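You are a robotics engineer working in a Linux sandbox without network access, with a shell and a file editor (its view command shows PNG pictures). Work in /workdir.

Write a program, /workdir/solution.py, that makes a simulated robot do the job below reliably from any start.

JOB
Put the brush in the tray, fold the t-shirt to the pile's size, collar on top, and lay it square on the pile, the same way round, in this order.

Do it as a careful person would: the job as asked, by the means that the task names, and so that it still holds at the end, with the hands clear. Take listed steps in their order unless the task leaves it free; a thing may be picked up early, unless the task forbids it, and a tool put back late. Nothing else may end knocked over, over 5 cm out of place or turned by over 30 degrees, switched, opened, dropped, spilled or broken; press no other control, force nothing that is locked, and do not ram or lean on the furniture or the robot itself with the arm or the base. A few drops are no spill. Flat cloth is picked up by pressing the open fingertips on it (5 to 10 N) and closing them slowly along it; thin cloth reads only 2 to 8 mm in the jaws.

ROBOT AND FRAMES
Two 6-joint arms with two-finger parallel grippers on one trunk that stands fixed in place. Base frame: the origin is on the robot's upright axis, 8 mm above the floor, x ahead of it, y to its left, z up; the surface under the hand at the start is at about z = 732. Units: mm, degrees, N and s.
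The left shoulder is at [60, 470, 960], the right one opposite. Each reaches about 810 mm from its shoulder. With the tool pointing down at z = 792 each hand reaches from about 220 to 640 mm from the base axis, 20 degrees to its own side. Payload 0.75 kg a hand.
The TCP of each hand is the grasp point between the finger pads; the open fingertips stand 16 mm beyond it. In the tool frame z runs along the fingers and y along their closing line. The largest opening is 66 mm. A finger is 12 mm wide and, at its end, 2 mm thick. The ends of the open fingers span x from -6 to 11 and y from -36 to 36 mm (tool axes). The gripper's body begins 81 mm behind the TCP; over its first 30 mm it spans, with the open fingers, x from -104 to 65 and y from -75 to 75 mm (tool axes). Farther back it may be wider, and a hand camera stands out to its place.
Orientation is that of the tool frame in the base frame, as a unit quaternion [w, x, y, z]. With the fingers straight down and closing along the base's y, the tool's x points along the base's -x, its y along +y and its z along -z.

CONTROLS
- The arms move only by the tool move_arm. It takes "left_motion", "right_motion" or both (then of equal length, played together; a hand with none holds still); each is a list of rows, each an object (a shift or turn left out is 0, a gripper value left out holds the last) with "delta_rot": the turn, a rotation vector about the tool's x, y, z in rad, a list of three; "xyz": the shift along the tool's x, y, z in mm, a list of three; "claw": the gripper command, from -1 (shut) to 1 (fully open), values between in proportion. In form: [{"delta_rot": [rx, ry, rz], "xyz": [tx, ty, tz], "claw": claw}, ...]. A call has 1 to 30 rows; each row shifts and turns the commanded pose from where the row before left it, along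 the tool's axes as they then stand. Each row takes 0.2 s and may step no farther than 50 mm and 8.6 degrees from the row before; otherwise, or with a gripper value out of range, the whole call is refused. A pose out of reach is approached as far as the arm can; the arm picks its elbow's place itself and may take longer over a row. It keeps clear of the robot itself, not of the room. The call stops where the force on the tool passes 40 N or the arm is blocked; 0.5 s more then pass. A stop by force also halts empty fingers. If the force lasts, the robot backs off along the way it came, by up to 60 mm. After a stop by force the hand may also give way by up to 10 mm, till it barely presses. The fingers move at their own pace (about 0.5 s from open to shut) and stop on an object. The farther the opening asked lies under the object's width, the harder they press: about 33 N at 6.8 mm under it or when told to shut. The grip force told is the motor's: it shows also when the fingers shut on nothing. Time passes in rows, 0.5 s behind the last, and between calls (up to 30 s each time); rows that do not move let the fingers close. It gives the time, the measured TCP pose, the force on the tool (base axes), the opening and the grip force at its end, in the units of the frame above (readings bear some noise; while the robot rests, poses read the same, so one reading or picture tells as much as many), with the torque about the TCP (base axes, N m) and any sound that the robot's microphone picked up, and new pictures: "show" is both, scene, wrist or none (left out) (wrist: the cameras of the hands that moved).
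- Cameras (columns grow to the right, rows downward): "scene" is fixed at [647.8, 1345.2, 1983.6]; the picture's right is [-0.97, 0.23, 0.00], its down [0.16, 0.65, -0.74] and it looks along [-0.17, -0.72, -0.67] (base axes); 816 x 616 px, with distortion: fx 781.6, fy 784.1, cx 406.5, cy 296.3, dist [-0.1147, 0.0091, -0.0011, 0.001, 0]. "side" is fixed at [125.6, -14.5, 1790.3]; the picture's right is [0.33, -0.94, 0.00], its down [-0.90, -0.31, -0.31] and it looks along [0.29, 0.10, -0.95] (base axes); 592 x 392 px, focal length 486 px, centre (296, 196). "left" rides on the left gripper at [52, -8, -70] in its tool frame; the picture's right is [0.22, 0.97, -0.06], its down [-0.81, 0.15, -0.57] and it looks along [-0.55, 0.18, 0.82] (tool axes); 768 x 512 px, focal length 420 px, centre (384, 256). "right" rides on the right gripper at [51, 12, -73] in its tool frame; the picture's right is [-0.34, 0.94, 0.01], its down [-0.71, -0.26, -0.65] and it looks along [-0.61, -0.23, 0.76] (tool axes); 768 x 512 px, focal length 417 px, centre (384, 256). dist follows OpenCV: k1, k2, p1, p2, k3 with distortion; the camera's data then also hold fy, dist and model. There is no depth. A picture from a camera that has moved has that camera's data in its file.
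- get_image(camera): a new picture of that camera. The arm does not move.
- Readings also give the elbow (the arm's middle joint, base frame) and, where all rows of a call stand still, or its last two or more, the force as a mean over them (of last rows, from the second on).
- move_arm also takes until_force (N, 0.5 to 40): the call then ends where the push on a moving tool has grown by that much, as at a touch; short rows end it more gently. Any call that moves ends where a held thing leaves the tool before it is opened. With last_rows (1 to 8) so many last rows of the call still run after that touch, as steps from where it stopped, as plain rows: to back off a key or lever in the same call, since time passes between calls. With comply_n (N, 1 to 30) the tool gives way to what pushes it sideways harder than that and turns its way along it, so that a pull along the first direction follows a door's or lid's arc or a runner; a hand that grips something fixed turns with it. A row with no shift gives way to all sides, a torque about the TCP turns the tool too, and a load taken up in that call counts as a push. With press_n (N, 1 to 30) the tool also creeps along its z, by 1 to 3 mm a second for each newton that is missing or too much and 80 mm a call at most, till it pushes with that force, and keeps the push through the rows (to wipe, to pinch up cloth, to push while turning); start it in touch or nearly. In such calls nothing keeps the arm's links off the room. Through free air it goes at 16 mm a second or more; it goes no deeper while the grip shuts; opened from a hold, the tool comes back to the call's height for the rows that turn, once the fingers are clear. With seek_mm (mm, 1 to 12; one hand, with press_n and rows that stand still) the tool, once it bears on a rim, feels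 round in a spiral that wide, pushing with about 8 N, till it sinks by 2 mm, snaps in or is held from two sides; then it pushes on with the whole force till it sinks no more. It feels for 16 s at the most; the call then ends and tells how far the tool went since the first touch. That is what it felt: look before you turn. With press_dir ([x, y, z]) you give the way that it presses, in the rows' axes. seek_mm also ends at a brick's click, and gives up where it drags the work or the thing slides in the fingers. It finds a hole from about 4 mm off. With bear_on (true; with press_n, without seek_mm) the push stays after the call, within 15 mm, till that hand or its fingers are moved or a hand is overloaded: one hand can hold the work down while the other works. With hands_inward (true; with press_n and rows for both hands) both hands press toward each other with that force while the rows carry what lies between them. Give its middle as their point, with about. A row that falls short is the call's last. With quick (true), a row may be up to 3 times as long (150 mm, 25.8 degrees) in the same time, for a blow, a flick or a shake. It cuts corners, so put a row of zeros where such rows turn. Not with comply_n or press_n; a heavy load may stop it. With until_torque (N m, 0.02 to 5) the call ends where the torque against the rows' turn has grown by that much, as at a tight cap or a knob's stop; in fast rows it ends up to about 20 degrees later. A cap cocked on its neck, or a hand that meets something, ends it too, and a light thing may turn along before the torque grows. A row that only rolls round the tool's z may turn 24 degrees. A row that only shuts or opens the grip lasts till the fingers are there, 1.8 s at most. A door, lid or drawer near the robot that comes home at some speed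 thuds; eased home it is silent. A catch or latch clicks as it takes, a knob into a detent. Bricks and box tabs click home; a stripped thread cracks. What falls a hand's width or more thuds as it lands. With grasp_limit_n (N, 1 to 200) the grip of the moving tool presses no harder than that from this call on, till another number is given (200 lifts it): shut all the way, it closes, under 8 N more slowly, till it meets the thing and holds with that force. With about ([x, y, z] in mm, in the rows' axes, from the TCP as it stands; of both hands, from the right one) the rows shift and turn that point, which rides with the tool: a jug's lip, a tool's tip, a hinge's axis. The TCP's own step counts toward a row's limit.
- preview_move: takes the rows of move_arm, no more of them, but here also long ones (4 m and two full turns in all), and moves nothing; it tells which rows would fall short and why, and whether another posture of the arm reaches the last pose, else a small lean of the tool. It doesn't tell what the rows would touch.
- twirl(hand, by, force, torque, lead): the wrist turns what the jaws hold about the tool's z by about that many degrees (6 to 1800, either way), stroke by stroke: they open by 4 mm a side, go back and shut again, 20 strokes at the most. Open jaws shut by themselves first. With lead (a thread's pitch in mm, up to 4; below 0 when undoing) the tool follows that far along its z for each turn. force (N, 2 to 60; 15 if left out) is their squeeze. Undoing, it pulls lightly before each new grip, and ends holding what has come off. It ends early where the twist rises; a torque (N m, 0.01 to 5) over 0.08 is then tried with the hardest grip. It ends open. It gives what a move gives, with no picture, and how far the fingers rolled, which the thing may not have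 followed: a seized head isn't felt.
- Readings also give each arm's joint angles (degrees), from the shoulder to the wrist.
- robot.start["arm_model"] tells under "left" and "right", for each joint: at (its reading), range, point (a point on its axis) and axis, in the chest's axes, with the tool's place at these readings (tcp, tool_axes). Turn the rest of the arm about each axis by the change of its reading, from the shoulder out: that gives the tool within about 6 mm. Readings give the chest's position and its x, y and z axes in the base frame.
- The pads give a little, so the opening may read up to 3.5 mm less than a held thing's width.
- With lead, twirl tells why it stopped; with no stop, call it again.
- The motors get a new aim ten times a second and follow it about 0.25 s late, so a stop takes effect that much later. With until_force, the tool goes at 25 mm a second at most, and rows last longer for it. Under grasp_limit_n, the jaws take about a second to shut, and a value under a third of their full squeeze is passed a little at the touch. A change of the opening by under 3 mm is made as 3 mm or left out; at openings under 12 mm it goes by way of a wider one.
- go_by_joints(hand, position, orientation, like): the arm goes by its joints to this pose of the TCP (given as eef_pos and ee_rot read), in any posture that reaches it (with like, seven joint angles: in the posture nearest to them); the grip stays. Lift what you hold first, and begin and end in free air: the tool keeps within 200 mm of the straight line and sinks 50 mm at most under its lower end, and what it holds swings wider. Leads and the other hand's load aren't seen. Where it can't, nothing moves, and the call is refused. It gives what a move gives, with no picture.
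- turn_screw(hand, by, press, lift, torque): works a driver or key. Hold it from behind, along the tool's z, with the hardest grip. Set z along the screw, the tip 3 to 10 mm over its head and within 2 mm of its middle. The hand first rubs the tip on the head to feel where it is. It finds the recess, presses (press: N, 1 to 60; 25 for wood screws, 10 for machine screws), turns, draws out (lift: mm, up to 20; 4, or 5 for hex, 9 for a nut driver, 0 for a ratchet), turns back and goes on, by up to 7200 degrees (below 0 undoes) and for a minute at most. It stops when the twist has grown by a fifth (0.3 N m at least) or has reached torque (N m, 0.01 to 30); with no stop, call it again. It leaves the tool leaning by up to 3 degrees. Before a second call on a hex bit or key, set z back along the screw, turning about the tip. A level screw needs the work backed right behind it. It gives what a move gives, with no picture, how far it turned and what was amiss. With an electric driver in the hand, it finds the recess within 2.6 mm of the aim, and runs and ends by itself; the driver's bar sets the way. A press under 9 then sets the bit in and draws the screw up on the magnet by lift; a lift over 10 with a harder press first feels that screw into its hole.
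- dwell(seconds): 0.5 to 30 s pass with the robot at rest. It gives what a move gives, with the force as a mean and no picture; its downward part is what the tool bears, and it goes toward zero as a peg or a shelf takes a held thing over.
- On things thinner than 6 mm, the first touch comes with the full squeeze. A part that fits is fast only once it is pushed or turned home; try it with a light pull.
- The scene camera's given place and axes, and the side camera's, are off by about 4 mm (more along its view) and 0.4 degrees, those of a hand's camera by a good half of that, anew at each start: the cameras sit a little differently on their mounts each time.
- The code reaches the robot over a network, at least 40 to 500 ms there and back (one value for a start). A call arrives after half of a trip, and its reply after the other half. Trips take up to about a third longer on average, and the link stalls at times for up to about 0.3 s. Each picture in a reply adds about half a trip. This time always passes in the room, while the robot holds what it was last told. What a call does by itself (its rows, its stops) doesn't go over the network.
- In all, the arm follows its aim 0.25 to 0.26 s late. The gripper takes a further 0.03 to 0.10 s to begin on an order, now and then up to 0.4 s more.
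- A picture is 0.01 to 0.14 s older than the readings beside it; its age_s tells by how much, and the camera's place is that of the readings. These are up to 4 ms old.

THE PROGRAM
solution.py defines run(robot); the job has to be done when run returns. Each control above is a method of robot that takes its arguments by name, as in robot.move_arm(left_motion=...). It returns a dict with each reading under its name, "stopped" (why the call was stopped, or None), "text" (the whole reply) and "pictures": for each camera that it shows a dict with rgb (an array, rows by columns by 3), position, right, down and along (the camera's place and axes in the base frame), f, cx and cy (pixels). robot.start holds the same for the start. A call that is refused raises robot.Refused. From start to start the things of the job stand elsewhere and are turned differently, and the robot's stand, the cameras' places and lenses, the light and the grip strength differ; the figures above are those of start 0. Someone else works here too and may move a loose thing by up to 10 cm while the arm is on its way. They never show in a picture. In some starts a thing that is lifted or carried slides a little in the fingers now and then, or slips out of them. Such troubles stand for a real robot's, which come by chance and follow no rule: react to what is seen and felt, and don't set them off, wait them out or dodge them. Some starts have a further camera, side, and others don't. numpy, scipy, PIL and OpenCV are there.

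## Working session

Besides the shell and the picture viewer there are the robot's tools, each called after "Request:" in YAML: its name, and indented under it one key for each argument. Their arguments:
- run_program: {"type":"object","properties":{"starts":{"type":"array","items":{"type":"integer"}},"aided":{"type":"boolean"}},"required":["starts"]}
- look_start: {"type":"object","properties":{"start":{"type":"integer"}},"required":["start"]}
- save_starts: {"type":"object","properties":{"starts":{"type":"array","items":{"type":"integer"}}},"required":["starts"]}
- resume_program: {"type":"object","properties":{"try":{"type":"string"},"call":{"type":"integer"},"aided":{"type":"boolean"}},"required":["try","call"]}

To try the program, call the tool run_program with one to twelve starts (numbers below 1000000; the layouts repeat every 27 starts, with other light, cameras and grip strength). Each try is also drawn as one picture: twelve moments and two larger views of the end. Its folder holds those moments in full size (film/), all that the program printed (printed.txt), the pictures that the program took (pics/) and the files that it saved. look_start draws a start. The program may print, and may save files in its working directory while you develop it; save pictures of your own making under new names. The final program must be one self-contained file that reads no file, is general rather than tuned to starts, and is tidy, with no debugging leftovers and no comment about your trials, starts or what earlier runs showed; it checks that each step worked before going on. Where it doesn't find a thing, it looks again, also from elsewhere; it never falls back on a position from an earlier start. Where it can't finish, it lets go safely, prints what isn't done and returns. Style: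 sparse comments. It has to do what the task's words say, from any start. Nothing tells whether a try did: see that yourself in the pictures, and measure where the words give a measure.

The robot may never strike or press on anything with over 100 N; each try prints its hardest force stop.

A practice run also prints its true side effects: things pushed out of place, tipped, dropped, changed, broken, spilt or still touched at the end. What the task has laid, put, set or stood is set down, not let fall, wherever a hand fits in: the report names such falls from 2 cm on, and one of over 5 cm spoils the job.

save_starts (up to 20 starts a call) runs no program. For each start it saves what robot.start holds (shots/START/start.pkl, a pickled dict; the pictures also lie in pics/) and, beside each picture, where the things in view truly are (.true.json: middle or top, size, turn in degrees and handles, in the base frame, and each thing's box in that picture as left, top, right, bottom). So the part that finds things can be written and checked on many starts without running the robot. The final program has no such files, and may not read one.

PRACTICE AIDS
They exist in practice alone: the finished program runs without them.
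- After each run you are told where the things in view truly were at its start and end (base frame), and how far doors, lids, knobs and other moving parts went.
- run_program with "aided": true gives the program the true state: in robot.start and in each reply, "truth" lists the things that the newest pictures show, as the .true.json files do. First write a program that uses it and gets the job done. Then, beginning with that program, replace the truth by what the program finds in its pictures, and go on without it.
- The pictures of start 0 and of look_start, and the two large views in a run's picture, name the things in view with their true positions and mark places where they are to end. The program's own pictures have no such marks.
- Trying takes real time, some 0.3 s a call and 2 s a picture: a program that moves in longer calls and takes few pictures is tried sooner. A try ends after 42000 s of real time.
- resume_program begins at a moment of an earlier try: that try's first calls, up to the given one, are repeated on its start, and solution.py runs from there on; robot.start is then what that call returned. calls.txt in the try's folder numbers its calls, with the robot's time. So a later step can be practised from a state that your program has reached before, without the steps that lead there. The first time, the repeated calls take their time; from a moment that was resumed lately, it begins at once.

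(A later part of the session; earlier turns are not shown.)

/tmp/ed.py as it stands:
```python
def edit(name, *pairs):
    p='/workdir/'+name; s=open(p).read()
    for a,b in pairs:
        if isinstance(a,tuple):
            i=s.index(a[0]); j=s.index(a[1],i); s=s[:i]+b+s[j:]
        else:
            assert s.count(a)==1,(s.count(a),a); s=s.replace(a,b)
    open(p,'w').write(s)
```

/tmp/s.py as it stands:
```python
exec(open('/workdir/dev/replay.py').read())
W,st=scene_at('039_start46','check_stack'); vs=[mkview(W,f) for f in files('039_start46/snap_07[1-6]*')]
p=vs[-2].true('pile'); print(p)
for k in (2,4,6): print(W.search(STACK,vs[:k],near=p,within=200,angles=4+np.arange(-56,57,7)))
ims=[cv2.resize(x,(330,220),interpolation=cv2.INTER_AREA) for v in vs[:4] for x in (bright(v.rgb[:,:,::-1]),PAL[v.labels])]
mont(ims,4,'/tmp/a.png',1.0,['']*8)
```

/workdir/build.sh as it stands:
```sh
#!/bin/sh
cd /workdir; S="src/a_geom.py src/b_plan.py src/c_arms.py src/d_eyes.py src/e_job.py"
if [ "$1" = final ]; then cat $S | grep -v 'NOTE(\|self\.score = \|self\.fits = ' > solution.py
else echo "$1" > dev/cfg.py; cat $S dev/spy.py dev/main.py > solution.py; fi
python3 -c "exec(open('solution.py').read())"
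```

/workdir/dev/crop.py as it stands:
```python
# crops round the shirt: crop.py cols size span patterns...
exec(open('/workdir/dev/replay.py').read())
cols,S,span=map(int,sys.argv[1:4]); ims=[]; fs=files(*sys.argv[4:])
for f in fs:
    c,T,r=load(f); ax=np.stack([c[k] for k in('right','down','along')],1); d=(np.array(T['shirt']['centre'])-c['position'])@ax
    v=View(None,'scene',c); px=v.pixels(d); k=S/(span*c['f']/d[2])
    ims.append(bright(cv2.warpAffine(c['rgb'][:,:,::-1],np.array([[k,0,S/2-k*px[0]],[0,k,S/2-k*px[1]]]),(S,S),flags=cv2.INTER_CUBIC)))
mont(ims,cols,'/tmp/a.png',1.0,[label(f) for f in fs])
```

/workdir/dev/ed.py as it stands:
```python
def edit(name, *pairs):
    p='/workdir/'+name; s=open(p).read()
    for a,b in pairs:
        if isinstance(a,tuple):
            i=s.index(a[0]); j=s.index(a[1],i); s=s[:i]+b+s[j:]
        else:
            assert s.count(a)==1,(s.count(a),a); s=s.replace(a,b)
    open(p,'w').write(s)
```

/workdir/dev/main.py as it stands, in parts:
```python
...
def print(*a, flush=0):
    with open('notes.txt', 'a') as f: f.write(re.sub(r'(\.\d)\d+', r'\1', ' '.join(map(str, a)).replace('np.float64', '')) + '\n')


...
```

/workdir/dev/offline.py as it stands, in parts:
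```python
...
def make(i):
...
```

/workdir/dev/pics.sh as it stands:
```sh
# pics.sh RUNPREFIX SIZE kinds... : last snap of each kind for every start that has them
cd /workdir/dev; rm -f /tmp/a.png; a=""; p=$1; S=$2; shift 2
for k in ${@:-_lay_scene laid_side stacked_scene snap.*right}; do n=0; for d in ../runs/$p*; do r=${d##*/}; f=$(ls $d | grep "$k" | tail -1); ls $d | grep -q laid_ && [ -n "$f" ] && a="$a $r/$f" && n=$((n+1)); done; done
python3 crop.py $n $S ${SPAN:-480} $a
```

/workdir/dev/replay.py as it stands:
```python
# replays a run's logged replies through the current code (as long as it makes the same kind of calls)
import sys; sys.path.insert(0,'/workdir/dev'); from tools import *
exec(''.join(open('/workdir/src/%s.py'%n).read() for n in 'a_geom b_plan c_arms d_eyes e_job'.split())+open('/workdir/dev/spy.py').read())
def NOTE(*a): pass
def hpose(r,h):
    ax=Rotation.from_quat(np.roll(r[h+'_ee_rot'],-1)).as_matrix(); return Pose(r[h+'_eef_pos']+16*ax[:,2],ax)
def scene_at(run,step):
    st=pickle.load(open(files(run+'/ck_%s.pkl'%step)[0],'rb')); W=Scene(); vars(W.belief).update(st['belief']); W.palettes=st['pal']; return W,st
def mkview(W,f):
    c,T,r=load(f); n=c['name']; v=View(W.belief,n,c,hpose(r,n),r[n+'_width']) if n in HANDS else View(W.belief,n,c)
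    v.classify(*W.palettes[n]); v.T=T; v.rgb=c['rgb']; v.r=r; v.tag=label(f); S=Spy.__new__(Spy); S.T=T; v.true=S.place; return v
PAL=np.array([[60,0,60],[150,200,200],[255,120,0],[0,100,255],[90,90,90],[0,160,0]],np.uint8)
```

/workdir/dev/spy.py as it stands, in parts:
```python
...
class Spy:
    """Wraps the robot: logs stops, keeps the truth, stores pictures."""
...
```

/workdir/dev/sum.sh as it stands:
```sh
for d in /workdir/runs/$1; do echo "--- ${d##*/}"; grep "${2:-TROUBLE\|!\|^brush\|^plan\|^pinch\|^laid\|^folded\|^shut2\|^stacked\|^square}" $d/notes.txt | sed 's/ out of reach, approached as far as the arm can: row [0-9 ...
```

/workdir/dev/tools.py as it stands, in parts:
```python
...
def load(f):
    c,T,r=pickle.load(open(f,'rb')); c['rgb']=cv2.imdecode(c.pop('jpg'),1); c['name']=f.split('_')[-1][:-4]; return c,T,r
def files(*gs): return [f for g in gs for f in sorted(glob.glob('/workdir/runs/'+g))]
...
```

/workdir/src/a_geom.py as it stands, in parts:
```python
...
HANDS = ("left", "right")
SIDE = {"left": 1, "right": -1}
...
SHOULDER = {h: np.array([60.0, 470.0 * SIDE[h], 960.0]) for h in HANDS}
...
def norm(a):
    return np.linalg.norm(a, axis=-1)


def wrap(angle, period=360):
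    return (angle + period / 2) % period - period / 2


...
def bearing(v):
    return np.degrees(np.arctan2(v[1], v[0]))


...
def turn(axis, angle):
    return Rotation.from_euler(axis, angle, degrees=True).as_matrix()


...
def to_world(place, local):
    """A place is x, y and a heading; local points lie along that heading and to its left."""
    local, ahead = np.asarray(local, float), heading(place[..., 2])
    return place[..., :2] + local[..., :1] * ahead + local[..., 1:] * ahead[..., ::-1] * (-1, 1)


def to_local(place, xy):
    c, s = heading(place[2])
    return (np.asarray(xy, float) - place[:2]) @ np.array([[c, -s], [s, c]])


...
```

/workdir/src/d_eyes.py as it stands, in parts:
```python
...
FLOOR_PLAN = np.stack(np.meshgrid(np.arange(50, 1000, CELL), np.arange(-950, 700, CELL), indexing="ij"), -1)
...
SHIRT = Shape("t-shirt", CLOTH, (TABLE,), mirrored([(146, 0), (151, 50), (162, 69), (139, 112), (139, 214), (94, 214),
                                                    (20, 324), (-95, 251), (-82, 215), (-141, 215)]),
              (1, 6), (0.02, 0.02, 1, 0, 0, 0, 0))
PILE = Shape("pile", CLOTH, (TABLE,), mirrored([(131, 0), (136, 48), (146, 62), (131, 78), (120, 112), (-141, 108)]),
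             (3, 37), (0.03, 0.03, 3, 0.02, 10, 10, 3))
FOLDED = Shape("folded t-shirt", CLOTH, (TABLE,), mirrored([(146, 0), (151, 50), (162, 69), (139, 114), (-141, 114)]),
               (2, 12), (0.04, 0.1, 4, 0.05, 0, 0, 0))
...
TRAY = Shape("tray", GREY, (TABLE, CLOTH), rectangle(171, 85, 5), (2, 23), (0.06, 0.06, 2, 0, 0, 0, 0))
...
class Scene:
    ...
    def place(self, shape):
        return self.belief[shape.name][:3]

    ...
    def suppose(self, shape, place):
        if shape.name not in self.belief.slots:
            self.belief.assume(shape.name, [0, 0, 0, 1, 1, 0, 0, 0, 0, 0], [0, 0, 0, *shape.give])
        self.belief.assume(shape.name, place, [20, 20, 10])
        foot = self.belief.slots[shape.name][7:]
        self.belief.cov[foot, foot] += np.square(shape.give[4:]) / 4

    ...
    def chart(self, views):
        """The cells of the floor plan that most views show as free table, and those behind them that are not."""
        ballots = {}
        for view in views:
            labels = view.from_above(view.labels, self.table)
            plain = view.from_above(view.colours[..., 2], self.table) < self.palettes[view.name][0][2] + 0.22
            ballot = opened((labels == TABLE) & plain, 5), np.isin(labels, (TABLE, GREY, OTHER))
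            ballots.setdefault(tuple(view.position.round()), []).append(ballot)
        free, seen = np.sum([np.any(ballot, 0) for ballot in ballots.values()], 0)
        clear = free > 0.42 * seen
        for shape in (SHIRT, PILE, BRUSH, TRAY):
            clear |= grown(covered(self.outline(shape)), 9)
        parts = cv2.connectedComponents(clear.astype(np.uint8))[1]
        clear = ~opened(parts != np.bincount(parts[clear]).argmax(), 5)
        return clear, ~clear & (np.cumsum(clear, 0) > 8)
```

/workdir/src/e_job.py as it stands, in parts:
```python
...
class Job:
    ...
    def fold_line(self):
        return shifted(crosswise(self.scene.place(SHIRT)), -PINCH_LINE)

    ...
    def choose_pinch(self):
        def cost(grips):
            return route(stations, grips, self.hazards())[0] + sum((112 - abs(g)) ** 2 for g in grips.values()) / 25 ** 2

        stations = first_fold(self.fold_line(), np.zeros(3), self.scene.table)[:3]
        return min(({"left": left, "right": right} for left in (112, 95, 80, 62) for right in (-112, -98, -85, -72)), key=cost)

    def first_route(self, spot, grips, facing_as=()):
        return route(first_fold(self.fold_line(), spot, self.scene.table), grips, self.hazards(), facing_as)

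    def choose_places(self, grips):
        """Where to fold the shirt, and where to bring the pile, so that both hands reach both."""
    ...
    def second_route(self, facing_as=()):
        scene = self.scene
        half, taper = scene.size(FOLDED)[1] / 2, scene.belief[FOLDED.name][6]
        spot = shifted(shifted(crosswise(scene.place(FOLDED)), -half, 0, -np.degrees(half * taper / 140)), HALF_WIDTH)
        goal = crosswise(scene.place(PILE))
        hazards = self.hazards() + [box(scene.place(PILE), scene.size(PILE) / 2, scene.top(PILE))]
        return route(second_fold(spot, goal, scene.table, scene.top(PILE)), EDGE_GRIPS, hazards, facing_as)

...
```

View /tmp/a.png

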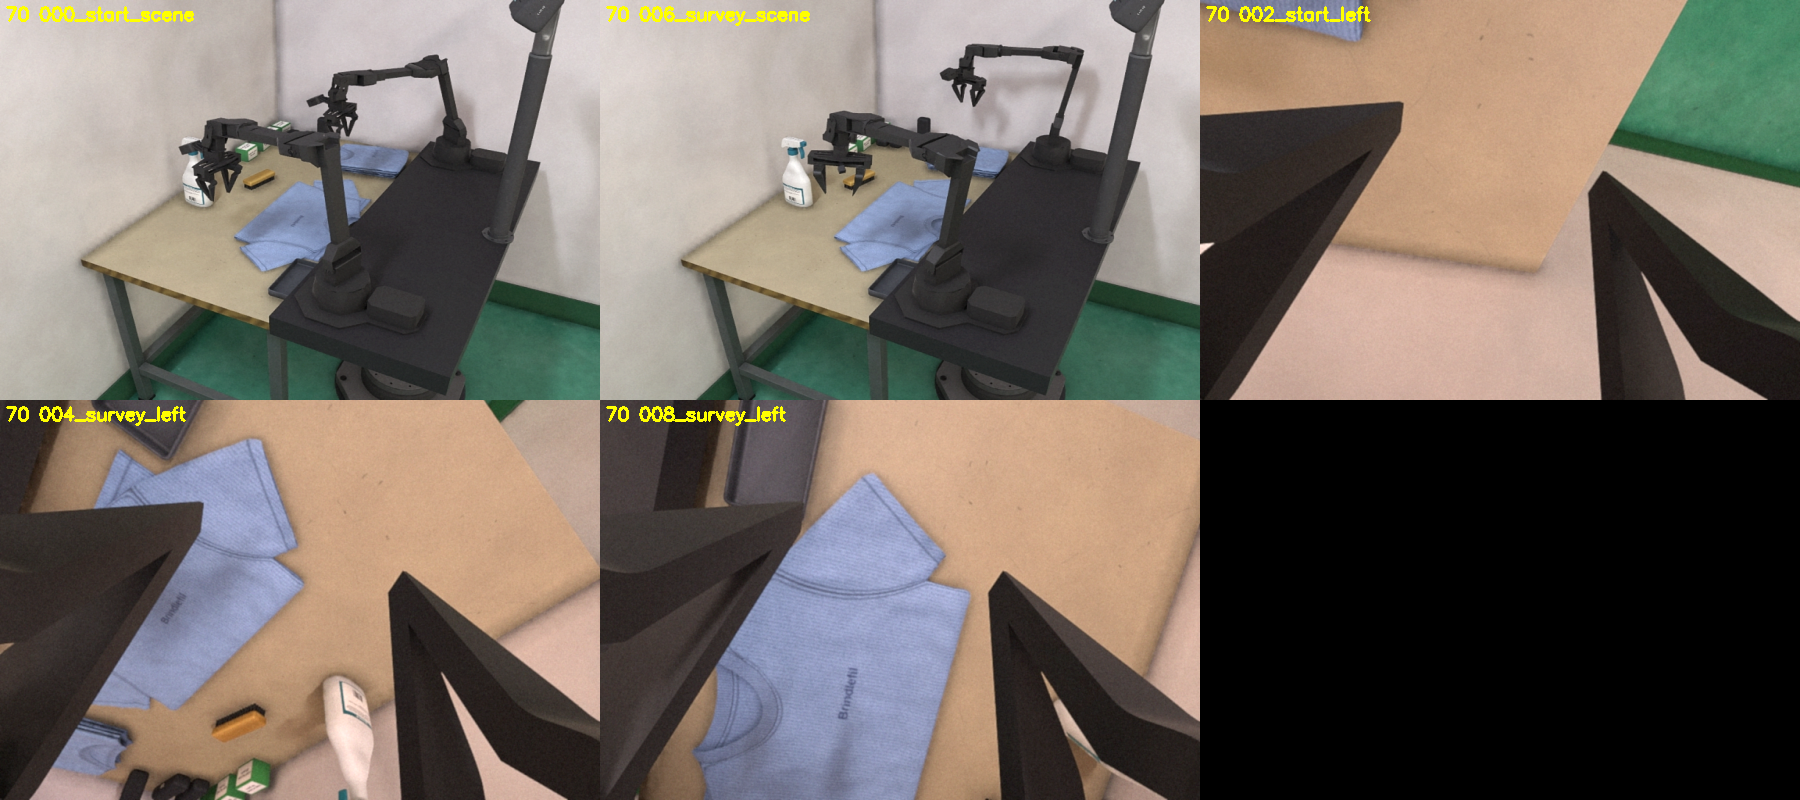

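```bash
cd /workdir && python3 - <<'E'
exec(open('/workdir/dev/ed.py').read())
edit('src/d_eyes.py',('''        """The cells of the floor plan that most views show as free table, and those behind them that are not."""''',
'''        """The cells that most views show as free table, and those behind them, right of the tray, that are not."""'''),
('''~clear & (np.cumsum(clear, 0) > 8)''','''~clear & (np.cumsum(clear, 0) > 8) & (FLOOR_PLAN[..., 1] < self.place(TRAY)[1] + 40)'''))
E
cat > dev/plans.py <<'E'
exec(open('/workdir/dev/offline.py').read().split("if __name__")[0])
def ang(ax,h,yaw):
    ax=turn('z',-yaw)@ax; z=ax[:,2]; y=ax[:,1]*np.sign(ax[0,1]+ax[2,1])
    return '%d/%d/%d'%tuple(np.degrees([np.arcsin(y[2]),np.arcsin(-SIDE[h]*z[1]),np.arcsin(y[1])]).round())
def show(P,idx):
    yw=[bearing(a.tip-b.tip)-90 for a,b in zip(*P.values())]
    return ' '.join(('in ' if SIDE[h]*P[h][-1].axes[1,0]<0 else 'out ')+' '.join(ang(P[h][i].axes,h,yw[i]) for i in idx)+' |' for h in HANDS)
for i in range(int(sys.argv[1]),27,2):
    J=make(i); W=J.scene; J.clutter&=FLOOR_PLAN[...,1]<W.place(TRAY)[1]+40
    lack=norm(to_world(J.fold_line(), (0, -112)) - SHOULDER["right"][:2]) - 615
    if lack>20: W.belief.mean[W.belief.slots[SHIRT.name][1]]-=lack
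    g=J.choose_pinch(); c=J.choose_places(g); c1,P1=J.first_route(J.spot,g)
    W.suppose(FOLDED,J.spot-(0,0,90)); W.suppose(PILE,J.dock-(0,0,90)); c2,P=J.second_route()
    print('%2d'%i,*g.values(),J.spot.astype(int),J.dock.astype(int),round(c1),show(P1,(-8,)),round(c2),show(P,(2,7)),flush=True)
E
(python3 dev/plans.py 0 > /tmp/p0 & python3 dev/plans.py 1 > /tmp/p1; wait); sort -n /tmp/p0 /tmp/p1
```

```text
 0 112 -112 [540 126 -15] [ 400 -215    0] 12 in 40/-10/0 | out 50/30/0 | 20 in 40/30/0 50/30/0 | out 40/20/0 29/29/10 |
 1 112 -85 [480 126 -15] [ 400 -215  -12] 16 in 40/10/0 | out 50/30/0 | 21 in 40/30/0 40/30/0 | out 40/20/0 20/0/0 |
 2 112 -112 [570  98 -15] [ 400 -240    0] 13 in 40/-10/0 | out 50/30/0 | 21 in 40/30/0 60/30/0 | out 40/20/0 29/29/10 |
 3 112 -85 [480 126 -15] [ 400 -240    0] 15 in 40/10/0 | out 50/30/0 | 20 in 40/30/0 60/30/0 | out 40/20/0 30/0/0 |
 4 112 -85 [480 154 -15] [ 420 -215    0] 19 in 40/10/0 | out 50/40/0 | 19 in 40/30/0 50/30/0 | out 40/20/0 39/29/10 |
 5 112 -112 [570  98 -15] [ 400 -240    0] 17 in 40/-10/0 | out 50/30/0 | 21 in 40/30/0 60/30/0 | out 40/20/0 30/0/0 |
 6 112 -112 [510 126 -15] [ 420 -240    0] 13 in 40/0/0 | out 50/30/0 | 19 in 40/30/0 60/30/0 | out 40/20/0 30/20/0 |
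 7 95 -112 [570 126 -15] [ 420 -215    0] 21 in 39/-10/-10 | out 40/40/0 | 16 in 40/30/0 50/30/0 | out 40/20/0 40/0/0 |
 8 112 -112 [570 126 -15] [ 420 -215    0] 21 in 39/-10/-10 | out 50/30/0 | 16 in 40/30/0 50/30/0 | out 40/20/0 40/0/0 |
 9 95 -112 [570 126 -15] [ 420 -215    0] 32 in 39/-10/-10 | out 40/40/0 | 16 in 40/30/0 50/30/0 | out 40/20/0 40/0/0 |
10 112 -85 [510 154 -15] [ 420 -215    0] 17 in 40/0/0 | out 50/40/0 | 18 in 40/30/0 50/30/0 | out 40/20/0 39/29/10 |
11 112 -112 [570 126 -15] [ 420 -215    0] 19 in 40/-10/0 | out 49/29/-10 | 19 in 40/30/0 50/30/0 | out 40/20/0 39/29/10 |
12 112 -112 [570  98 -15] [ 400 -240    0] 13 in 40/-10/0 | out 40/30/0 | 20 in 40/30/0 60/30/0 | out 40/20/0 30/0/0 |
13 112 -112 [570  98 -15] [ 400 -240    0] 15 in 40/-10/0 | out 50/30/0 | 20 in 40/30/0 60/30/0 | out 40/20/0 30/10/0 |
14 112 -112 [570  98 -15] [ 400 -240    0] 15 in 40/-10/0 | out 40/30/0 | 21 in 40/30/0 60/30/0 | out 40/20/0 30/20/0 |
15 112 -112 [570  98 -15] [ 400 -240    0] 16 in 40/-10/0 | out 50/30/0 | 22 in 40/30/0 60/30/0 | out 40/20/0 29/20/10 |
16 112 -85 [480 154 -15] [ 400 -215    0] 18 in 40/10/0 | out 50/40/0 | 19 in 40/30/0 50/30/0 | out 40/20/0 30/0/0 |
17 112 -112 [570  98 -15] [ 400 -240    0] 13 in 40/-10/0 | out 50/30/0 | 21 in 40/30/0 60/30/0 | out 40/20/0 29/20/10 |
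18 112 -112 [570  98 -15] [ 400 -240    0] 13 in 40/-10/0 | out 50/30/0 | 20 in 40/30/0 60/30/0 | out 40/20/0 30/0/0 |
19 112 -112 [540 126 -15] [ 400 -215    0] 14 in 40/-10/0 | out 50/30/0 | 18 in 40/30/0 50/30/0 | out 40/20/0 40/0/0 |
20 112 -112 [570  98 -15] [ 400 -240    0] 15 in 40/-10/0 | out 50/30/0 | 21 in 40/30/0 60/30/0 | out 40/20/0 29/29/10 |
21 112 -112 [510 126 -15] [ 420 -240    0] 12 in 40/-10/0 | out 50/30/0 | 19 in 40/30/0 60/30/0 | out 40/20/0 30/10/0 |
22 95 -112 [570  98 -30] [ 400 -240    0] 23 in 39/-20/-10 | out 50/40/0 | 24 in 40/30/0 60/30/0 | out 40/30/0 30/40/0 |
23 112 -85 [480 126 -15] [ 420 -240    0] 13 in 40/10/0 | out 50/30/0 | 17 in 40/30/0 60/30/0 | out 40/20/0 40/0/0 |
24 80 -112 [570 126 -15] [ 420 -215    0] 35 in 39/-10/-10 | out 40/40/0 | 16 in 40/30/0 50/30/0 | out 40/20/0 40/0/0 |
25 112 -112 [570  98 -15] [ 400 -240    0] 12 in 40/-10/0 | out 50/30/0 | 21 in 40/30/0 60/30/0 | out 40/20/0 29/29/10 |
26 112 -112 [540 126 -15] [ 400 -215    0] 13 in 40/-10/0 | out 50/30/0 | 19 in 40/30/0 50/30/0 | out 40/20/0 30/20/0 |
```

```bash
cd /workdir && ./build.sh "dict(noside='odd')" && df -h /workdir | tail -1 && du -sh runs
```

```text
/dev/vda        252G  6.3G   75G   8% /
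4.5G	runs
```

Request:
run_program:
  starts: [112,117,118,120,121,122,125,126,131]
  aided: true

```text
start 112: the program ran to its end; ended at 326 s after 227 calls; force stops 0; side effects: none; picture: runs/052_start112/film.png
truly, at the start (base frame, mm): brush middle [686.0, -326.0, 764.0], turned -107.0 degrees; tray top [243.0, 352.0, 751.0], turned -90.0 degrees; blue work t-shirt middle [377.0, 22.0, 752.0], its own corners (two of the hem, then the upper outer ends) [[233.0, -192.0, 749.0], [234.0, 237.0, 750.0], [343.0, 341.0, 750.0], [343.0, -297.0, 750.0]], the middle of its top edge [229.0, 22.0, 756.0], 59% lying open; tray middle [243.0, 352.0, 759.0], turned -90.0 degrees; folded blue work t-shirt middle [379.0, -457.0, 779.0], turned -96.0 degrees; folded blue work t-shirt middle [390.0, -474.0, 758.0], turned -99.0 degrees
truly, at the end (base frame, mm): brush middle [243.0, 347.0, 769.0], turned 180.0 degrees; tray top [243.0, 352.0, 751.0], turned -90.0 degrees; blue work t-shirt middle [368.0, -446.0, 802.0], its own corners (two of the hem, then the upper outer ends) [[483.0, -480.0, 791.0], [491.0, -502.0, 791.0], [402.0, -382.0, 799.0], [406.0, -519.0, 791.0]], the middle of its top edge [513.0, -469.0, 791.0], 26% lying open; folded blue work t-shirt middle [378.0, -451.0, 779.0], turned -96.0 degrees; folded blue work t-shirt middle [386.0, -465.0, 758.0], turned -100.0 degrees; tray middle [243.0, 352.0, 759.0], turned -90.0 degrees; glasses case middle [592.0, -563.0, 766.0], turned -104.0 degrees; glasses case middle [678.0, -558.0, 817.0], turned 177.0 degrees

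start 117: the program ran to its end; ended at 323 s after 227 calls; force stops 0; side effects: none; picture: runs/052_start117/film.png
truly, at the start (base frame, mm): brush middle [624.0, -437.0, 747.0], turned -13.0 degrees; tray top [315.0, 177.0, 735.0], turned -96.0 degrees; blue work t-shirt middle [411.0, -166.0, 735.0], its own corners (two of the hem, then the upper outer ends) [[244.0, -363.0, 732.0], [293.0, 63.0, 733.0], [413.0, 155.0, 734.0], [341.0, -479.0, 734.0]], the middle of its top edge [264.0, -149.0, 739.0], 59% lying open; folded blue work t-shirt middle [320.0, -656.0, 762.0], turned -97.0 degrees; folded blue work t-shirt middle [331.0, -669.0, 741.0], turned -100.0 degrees; glasses case middle [647.0, -750.0, 804.0], turned -5.0 degrees; glasses case middle [550.0, -763.0, 749.0], turned -109.0 degrees; ear plug carton middle [805.0, -549.0, 761.0], turned -95.0 degrees; tray middle [315.0, 177.0, 743.0], turned -96.0 degrees; spray bottle middle [787.0, -259.0, 865.0], turned -56.0 degrees; ear plug carton middle [787.0, -666.0, 761.0], turned -93.0 degrees; glasses case middle [708.0, -773.0, 749.0], turned -94.0 degrees; ear plug carton middle [782.0, -751.0, 761.0], turned -96.0 degrees
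truly, at the end (base frame, mm): brush middle [316.0, 175.0, 752.0], turned -7.0 degrees; tray top [315.0, 177.0, 735.0], turned -96.0 degrees; blue work t-shirt middle [324.0, -651.0, 784.0], its own corners (two of the hem, then the upper outer ends) [[451.0, -647.0, 774.0], [471.0, -696.0, 775.0], [380.0, -592.0, 782.0], [351.0, -706.0, 774.0]], the middle of its top edge [469.0, -665.0, 782.0], 27% lying open; folded blue work t-shirt middle [330.0, -651.0, 762.0], turned -90.0 degrees; tray middle [315.0, 177.0, 743.0], turned -96.0 degrees; folded blue work t-shirt middle [341.0, -657.0, 741.0], turned -93.0 degrees

start 118: the program ran to its end; ended at 343 s after 252 calls; force stops 0; side effects: none; picture: runs/052_start118/film.png
truly, at the start (base frame, mm): brush middle [669.0, -159.0, 761.0], turned 153.0 degrees; tray top [251.0, 372.0, 747.0], turned -89.0 degrees; blue work t-shirt middle [393.0, 45.0, 746.0], its own corners (two of the hem, then the upper outer ends) [[254.0, -172.0, 744.0], [244.0, 256.0, 744.0], [351.0, 364.0, 745.0], [366.0, -274.0, 745.0]], the middle of its top edge [244.0, 42.0, 750.0], 59% lying open; tray middle [251.0, 372.0, 755.0], turned -89.0 degrees
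truly, at the end (base frame, mm): brush middle [250.0, 383.0, 766.0], turned 0.0 degrees; tray top [251.0, 372.0, 747.0], turned -89.0 degrees; blue work t-shirt middle [366.0, -431.0, 795.0], its own corners (two of the hem, then the upper outer ends) [[480.0, -403.0, 786.0], [494.0, -474.0, 786.0], [397.0, -368.0, 794.0], [416.0, -478.0, 786.0]], the middle of its top edge [508.0, -418.0, 786.0], 27% lying open; folded blue work t-shirt middle [377.0, -431.0, 774.0], turned -82.0 degrees; folded blue work t-shirt middle [392.0, -432.0, 752.0], turned -85.0 degrees; tray middle [251.0, 372.0, 755.0], turned -89.0 degrees; glasses case middle [602.0, -506.0, 760.0], turned -71.0 degrees

start 120: the program ran to its end; ended at 334 s after 240 calls; force stops 0; side effects: none; picture: runs/052_start120/film.png
truly, at the start (base frame, mm): brush middle [660.0, -376.0, 755.0], turned 53.0 degrees; tray top [310.0, 334.0, 741.0], turned -90.0 degrees; blue work t-shirt middle [445.0, 4.0, 742.0], its own corners (two of the hem, then the upper outer ends) [[302.0, -211.0, 739.0], [301.0, 218.0, 740.0], [409.0, 323.0, 740.0], [412.0, -315.0, 740.0]], the middle of its top edge [296.0, 4.0, 746.0], 59% lying open; tray middle [310.0, 334.0, 749.0], turned -90.0 degrees; folded blue work t-shirt middle [410.0, -492.0, 769.0], turned -88.0 degrees; folded blue work t-shirt middle [423.0, -501.0, 748.0], turned -91.0 degrees
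truly, at the end (base frame, mm): brush middle [314.0, 327.0, 759.0], turned 0.0 degrees; tray top [310.0, 334.0, 741.0], turned -90.0 degrees; blue work t-shirt middle [406.0, -487.0, 790.0], its own corners (two of the hem, then the upper outer ends) [[532.0, -467.0, 781.0], [539.0, -540.0, 781.0], [441.0, -427.0, 789.0], [442.0, -545.0, 781.0]], the middle of its top edge [552.0, -485.0, 783.0], 28% lying open; folded blue work t-shirt middle [417.0, -486.0, 769.0], turned -86.0 degrees; folded blue work t-shirt middle [429.0, -493.0, 748.0], turned -89.0 degrees; tray middle [310.0, 334.0, 749.0], turned -90.0 degrees; glasses case middle [676.0, -545.0, 756.0], turned -89.0 degrees

start 121: the program ran to its end; ended at 352 s after 228 calls; force stops 0; side effects: none; picture: runs/052_start121/film.png
truly, at the start (base frame, mm): brush middle [674.0, -130.0, 760.0], turned -14.0 degrees; tray top [330.0, 355.0, 747.0], turned -91.0 degrees; blue work t-shirt middle [461.0, 24.0, 747.0], its own corners (two of the hem, then the upper outer ends) [[315.0, -189.0, 744.0], [319.0, 239.0, 745.0], [429.0, 343.0, 745.0], [423.0, -295.0, 745.0]], the middle of its top edge [312.0, 25.0, 751.0], 59% lying open; tray middle [330.0, 355.0, 755.0], turned -91.0 degrees
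truly, at the end (base frame, mm): brush middle [336.0, 350.0, 764.0], turned 180.0 degrees; tray top [330.0, 355.0, 747.0], turned -91.0 degrees; blue work t-shirt middle [423.0, -476.0, 796.0], its own corners (two of the hem, then the upper outer ends) [[536.0, -460.0, 786.0], [560.0, -512.0, 786.0], [455.0, -411.0, 794.0], [459.0, -531.0, 786.0]], the middle of its top edge [568.0, -460.0, 786.0], 27% lying open; folded blue work t-shirt middle [433.0, -471.0, 774.0], turned -84.0 degrees; tray middle [330.0, 355.0, 755.0], turned -91.0 degrees; folded blue work t-shirt middle [445.0, -476.0, 753.0], turned -87.0 degrees

start 122: the program ran to its end; ended at 338 s after 229 calls; force stops 0; side effects: none; picture: runs/052_start122/film.png
truly, at the start (base frame, mm): brush middle [626.0, -253.0, 753.0], turned -118.0 degrees; tray top [327.0, 370.0, 740.0], turned -90.0 degrees; blue work t-shirt middle [459.0, 39.0, 740.0], its own corners (two of the hem, then the upper outer ends) [[314.0, -174.0, 738.0], [317.0, 254.0, 738.0], [427.0, 358.0, 739.0], [422.0, -280.0, 739.0]], the middle of its top edge [311.0, 40.0, 744.0], 59% lying open; tray middle [327.0, 370.0, 747.0], turned -90.0 degrees; folded blue work t-shirt middle [409.0, -458.0, 768.0], turned -90.0 degrees
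truly, at the end (base frame, mm): brush middle [333.0, 366.0, 758.0], turned 179.0 degrees; tray top [327.0, 370.0, 740.0], turned -90.0 degrees; blue work t-shirt middle [393.0, -463.0, 789.0], its own corners (two of the hem, then the upper outer ends) [[520.0, -437.0, 780.0], [536.0, -508.0, 780.0], [425.0, -403.0, 788.0], [420.0, -518.0, 779.0]], the middle of its top edge [541.0, -463.0, 788.0], 28% lying open; folded blue work t-shirt middle [402.0, -459.0, 768.0], turned -89.0 degrees; folded blue work t-shirt middle [413.0, -468.0, 746.0], turned -91.0 degrees; tray middle [327.0, 370.0, 747.0], turned -90.0 degrees; glasses case middle [665.0, -523.0, 753.0], turned -122.0 degrees

start 125: the program ran to its end; ended at 543 s after 319 calls; force stops 1, the hardest at 48 N; side effects: none; picture: runs/052_start125/film.png
truly, at the start (base frame, mm): brush middle [678.0, -126.0, 762.0], turned -148.0 degrees; tray top [306.0, 395.0, 748.0], turned -88.0 degrees; blue work t-shirt middle [451.0, 70.0, 748.0], its own corners (two of the hem, then the upper outer ends) [[315.0, -149.0, 746.0], [301.0, 279.0, 746.0], [406.0, 387.0, 747.0], [428.0, -250.0, 747.0]], the middle of its top edge [303.0, 65.0, 752.0], 59% lying open; tray middle [306.0, 395.0, 756.0], turned -88.0 degrees; folded blue work t-shirt middle [443.0, -417.0, 776.0], turned -78.0 degrees; folded blue work t-shirt middle [459.0, -417.0, 754.0], turned -80.0 degrees
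truly, at the end (base frame, mm): brush middle [312.0, 393.0, 766.0], turned -178.0 degrees; tray top [306.0, 395.0, 748.0], turned -88.0 degrees; blue work t-shirt middle [412.0, -429.0, 799.0], its own corners (two of the hem, then the upper outer ends) [[519.0, -411.0, 788.0], [562.0, -450.0, 788.0], [455.0, -361.0, 799.0], [426.0, -468.0, 787.0]], the middle of its top edge [556.0, -399.0, 791.0], 28% lying open; folded blue work t-shirt middle [431.0, -425.0, 776.0], turned -77.0 degrees; folded blue work t-shirt middle [454.0, -423.0, 754.0], turned -85.0 degrees; tray middle [306.0, 395.0, 757.0], turned -88.0 degrees; glasses case middle [671.0, -517.0, 762.0], turned -114.0 degrees

start 126: the program ran to its end; ended at 302 s after 229 calls; force stops 0; side effects: none; picture: runs/052_start126/film.png
truly, at the start (base frame, mm): brush middle [672.0, -334.0, 758.0], turned 13.0 degrees; tray top [317.0, 324.0, 743.0], turned -93.0 degrees; blue work t-shirt middle [435.0, -12.0, 743.0], its own corners (two of the hem, then the upper outer ends) [[282.0, -219.0, 740.0], [302.0, 209.0, 741.0], [416.0, 308.0, 742.0], [386.0, -329.0, 742.0]], the middle of its top edge [287.0, -5.0, 747.0], 59% lying open; tray middle [317.0, 324.0, 750.0], turned -93.0 degrees; folded blue work t-shirt middle [420.0, -488.0, 771.0], turned -92.0 degrees
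truly, at the end (base frame, mm): brush middle [320.0, 318.0, 762.0], turned -2.0 degrees; tray top [317.0, 324.0, 743.0], turned -93.0 degrees; blue work t-shirt middle [426.0, -497.0, 792.0], its own corners (two of the hem, then the upper outer ends) [[562.0, -476.0, 782.0], [552.0, -553.0, 783.0], [456.0, -437.0, 791.0], [470.0, -552.0, 782.0]], the middle of its top edge [574.0, -503.0, 787.0], 27% lying open; folded blue work t-shirt middle [428.0, -497.0, 771.0], turned -91.0 degrees; folded blue work t-shirt middle [439.0, -506.0, 749.0], turned -93.0 degrees; tray middle [317.0, 324.0, 750.0], turned -93.0 degrees; glasses case middle [631.0, -610.0, 756.0], turned -110.0 degrees

start 131: the program ran to its end; ended at 407 s after 221 calls; force stops 0; side effects: none; picture: runs/052_start131/film.png
truly, at the start (base frame, mm): brush middle [681.0, -227.0, 753.0], turned 46.0 degrees; tray top [234.0, 288.0, 739.0], turned -87.0 degrees; blue work t-shirt middle [385.0, -35.0, 739.0], its own corners (two of the hem, then the upper outer ends) [[252.0, -256.0, 736.0], [230.0, 172.0, 737.0], [334.0, 282.0, 737.0], [367.0, -355.0, 737.0]], the middle of its top edge [236.0, -43.0, 743.0], 59% lying open; tray middle [234.0, 288.0, 746.0], turned -87.0 degrees; folded blue work t-shirt middle [410.0, -537.0, 766.0], turned -89.0 degrees; folded blue work t-shirt middle [422.0, -550.0, 745.0], turned -92.0 degrees
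truly, at the end (base frame, mm): brush middle [233.0, 281.0, 757.0], turned 1.0 degrees; tray top [234.0, 288.0, 739.0], turned -87.0 degrees; blue work t-shirt middle [410.0, -530.0, 791.0], its own corners (two of the hem, then the upper outer ends) [[545.0, -525.0, 779.0], [544.0, -554.0, 778.0], [435.0, -462.0, 798.0], [446.0, -597.0, 778.0]], the middle of its top edge [557.0, -523.0, 792.0], 26% lying open; folded blue work t-shirt middle [415.0, -529.0, 766.0], turned -87.0 degrees; folded blue work t-shirt middle [425.0, -537.0, 745.0], turned -89.0 degrees; tray middle [234.0, 288.0, 746.0], turned -87.0 degrees; glasses case middle [622.0, -616.0, 753.0], turned -98.0 degrees
```

```bash
cd /workdir && cat > dev/ends.py <<'E'
# final state of the shirt against the top body of the pile, and pictures from above
exec(open('/workdir/dev/replay.py').read())
for d in files(*sys.argv[1:]):
    run=d.split('/')[-1]; o=[]
    for f in files(run+'/snap_*_stacked_scene.pkl')[-1:]+files(run+'/snap_*.pkl')[-1:]:
        c,T,r=load(f); S=Spy.__new__(Spy); S.T=T; s=T['shirt']; p=S.place('pile'); zt=T['pile']['foot_top_z'][1]
        g=lambda q:to_local(p,q[:2]).round().astype(int).tolist()
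        cs=sorted(map(g,s['corners']),key=lambda q:(q[1]>0,q[0]>0))
        o.append('ac %4d %4d %3d %3d'%tuple(q[1] for q in cs)+' al %d %d %d %d'%tuple(q[0] for q in cs)+' nk %d,%3d'%tuple(g(s['neck']))+' hem %d'%max(g(q)[0] for q in s['own_corners'])+' top %d'%(s['top_z']-zt))
    q=S.place('pile0'); print(run[:3],run[9:],' | '.join(o),'low',g(q),round(wrap(q[2]-p[2])),'size',np.round(s['size'][:2]).astype(int))
E
python3 dev/ends.py '052*'; sh dev/sum.sh '052*' | grep -- '---\| ! \|TROUB\|None' | cut -c1-200; sh dev/pics.sh 052 300 stacked_scene stacked_side check_stack_right; cd dev; python3 crop.py 6 320 440 '052*/snap*stacked_scene*' '052*/snap*stacked_side*'
```

```text
--- 052_start112
--- 052_start117
--- 052_start118
--- 052_start120
--- 052_start121
--- 052_start122
--- 052_start125
brush #25 right None 10.1 zt+2 s[-5 1 0][308 655] p[-4 3 1][289 221] b[-5 -1 0] t[-3 0 0]
brush #34 right None 10.0 zt+1 s[-5 1 0][308 655] p[-4 3 1][289 221] b[-4 -1 0] t[-3 0 0]
brush #43 right None 10.2 zt+1 s[-5 1 0][308 655] p[-4 3 1][289 221] b[-4 -2 0] t[-3 0 0]
brush #52 right None 10.6 zt+1 s[-5 1 0][308 655] p[-4 2 1][289 221] b[-4 -1 0] t[-3 0 0]
brush #61 right None 1010.9 zt+1 s[-4 1 0][308 655] p[-4 2 1][289 221] b[-4 -1 0] t[-3 0 0]
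brush #70 right None 1011.9 zt+1 s[-4 1 0][308 655] p[-4 2 1][289 221] b[-5 -2 0] t[-3 0 0]
 ! 290 pushed ['stopped in row 3 (right hand): the force on the tool passed its limit at 48 N (the readings are from after the stop); the commanded pose is now the measured one']
--- 052_start126
--- 052_start131
brush #22 right None 3.7 zt+7 s[-5 -1 0][306 652] p[-5 1 0][290 222] b[-3 -3 1] t[-3 -3 0]
brush #32 right None 3.7 zt+7 s[-5 -1 0][306 652] p[-5 1 0][290 222] b[-2 -2 0] t[-2 -3 0]Traceback (most recent call last):
  File "/workdir/dev/ends.py", line 10, in <module>
    q=S.place('pile0'); print(run[:3],run[9:],' | '.join(o),'low',g(q),round(wrap(q[2]-p[2])),'size',np.round(s['size'][:2]).astype(int))
                                                                                                              ~^^^^^^^^
KeyError: 'size'
```

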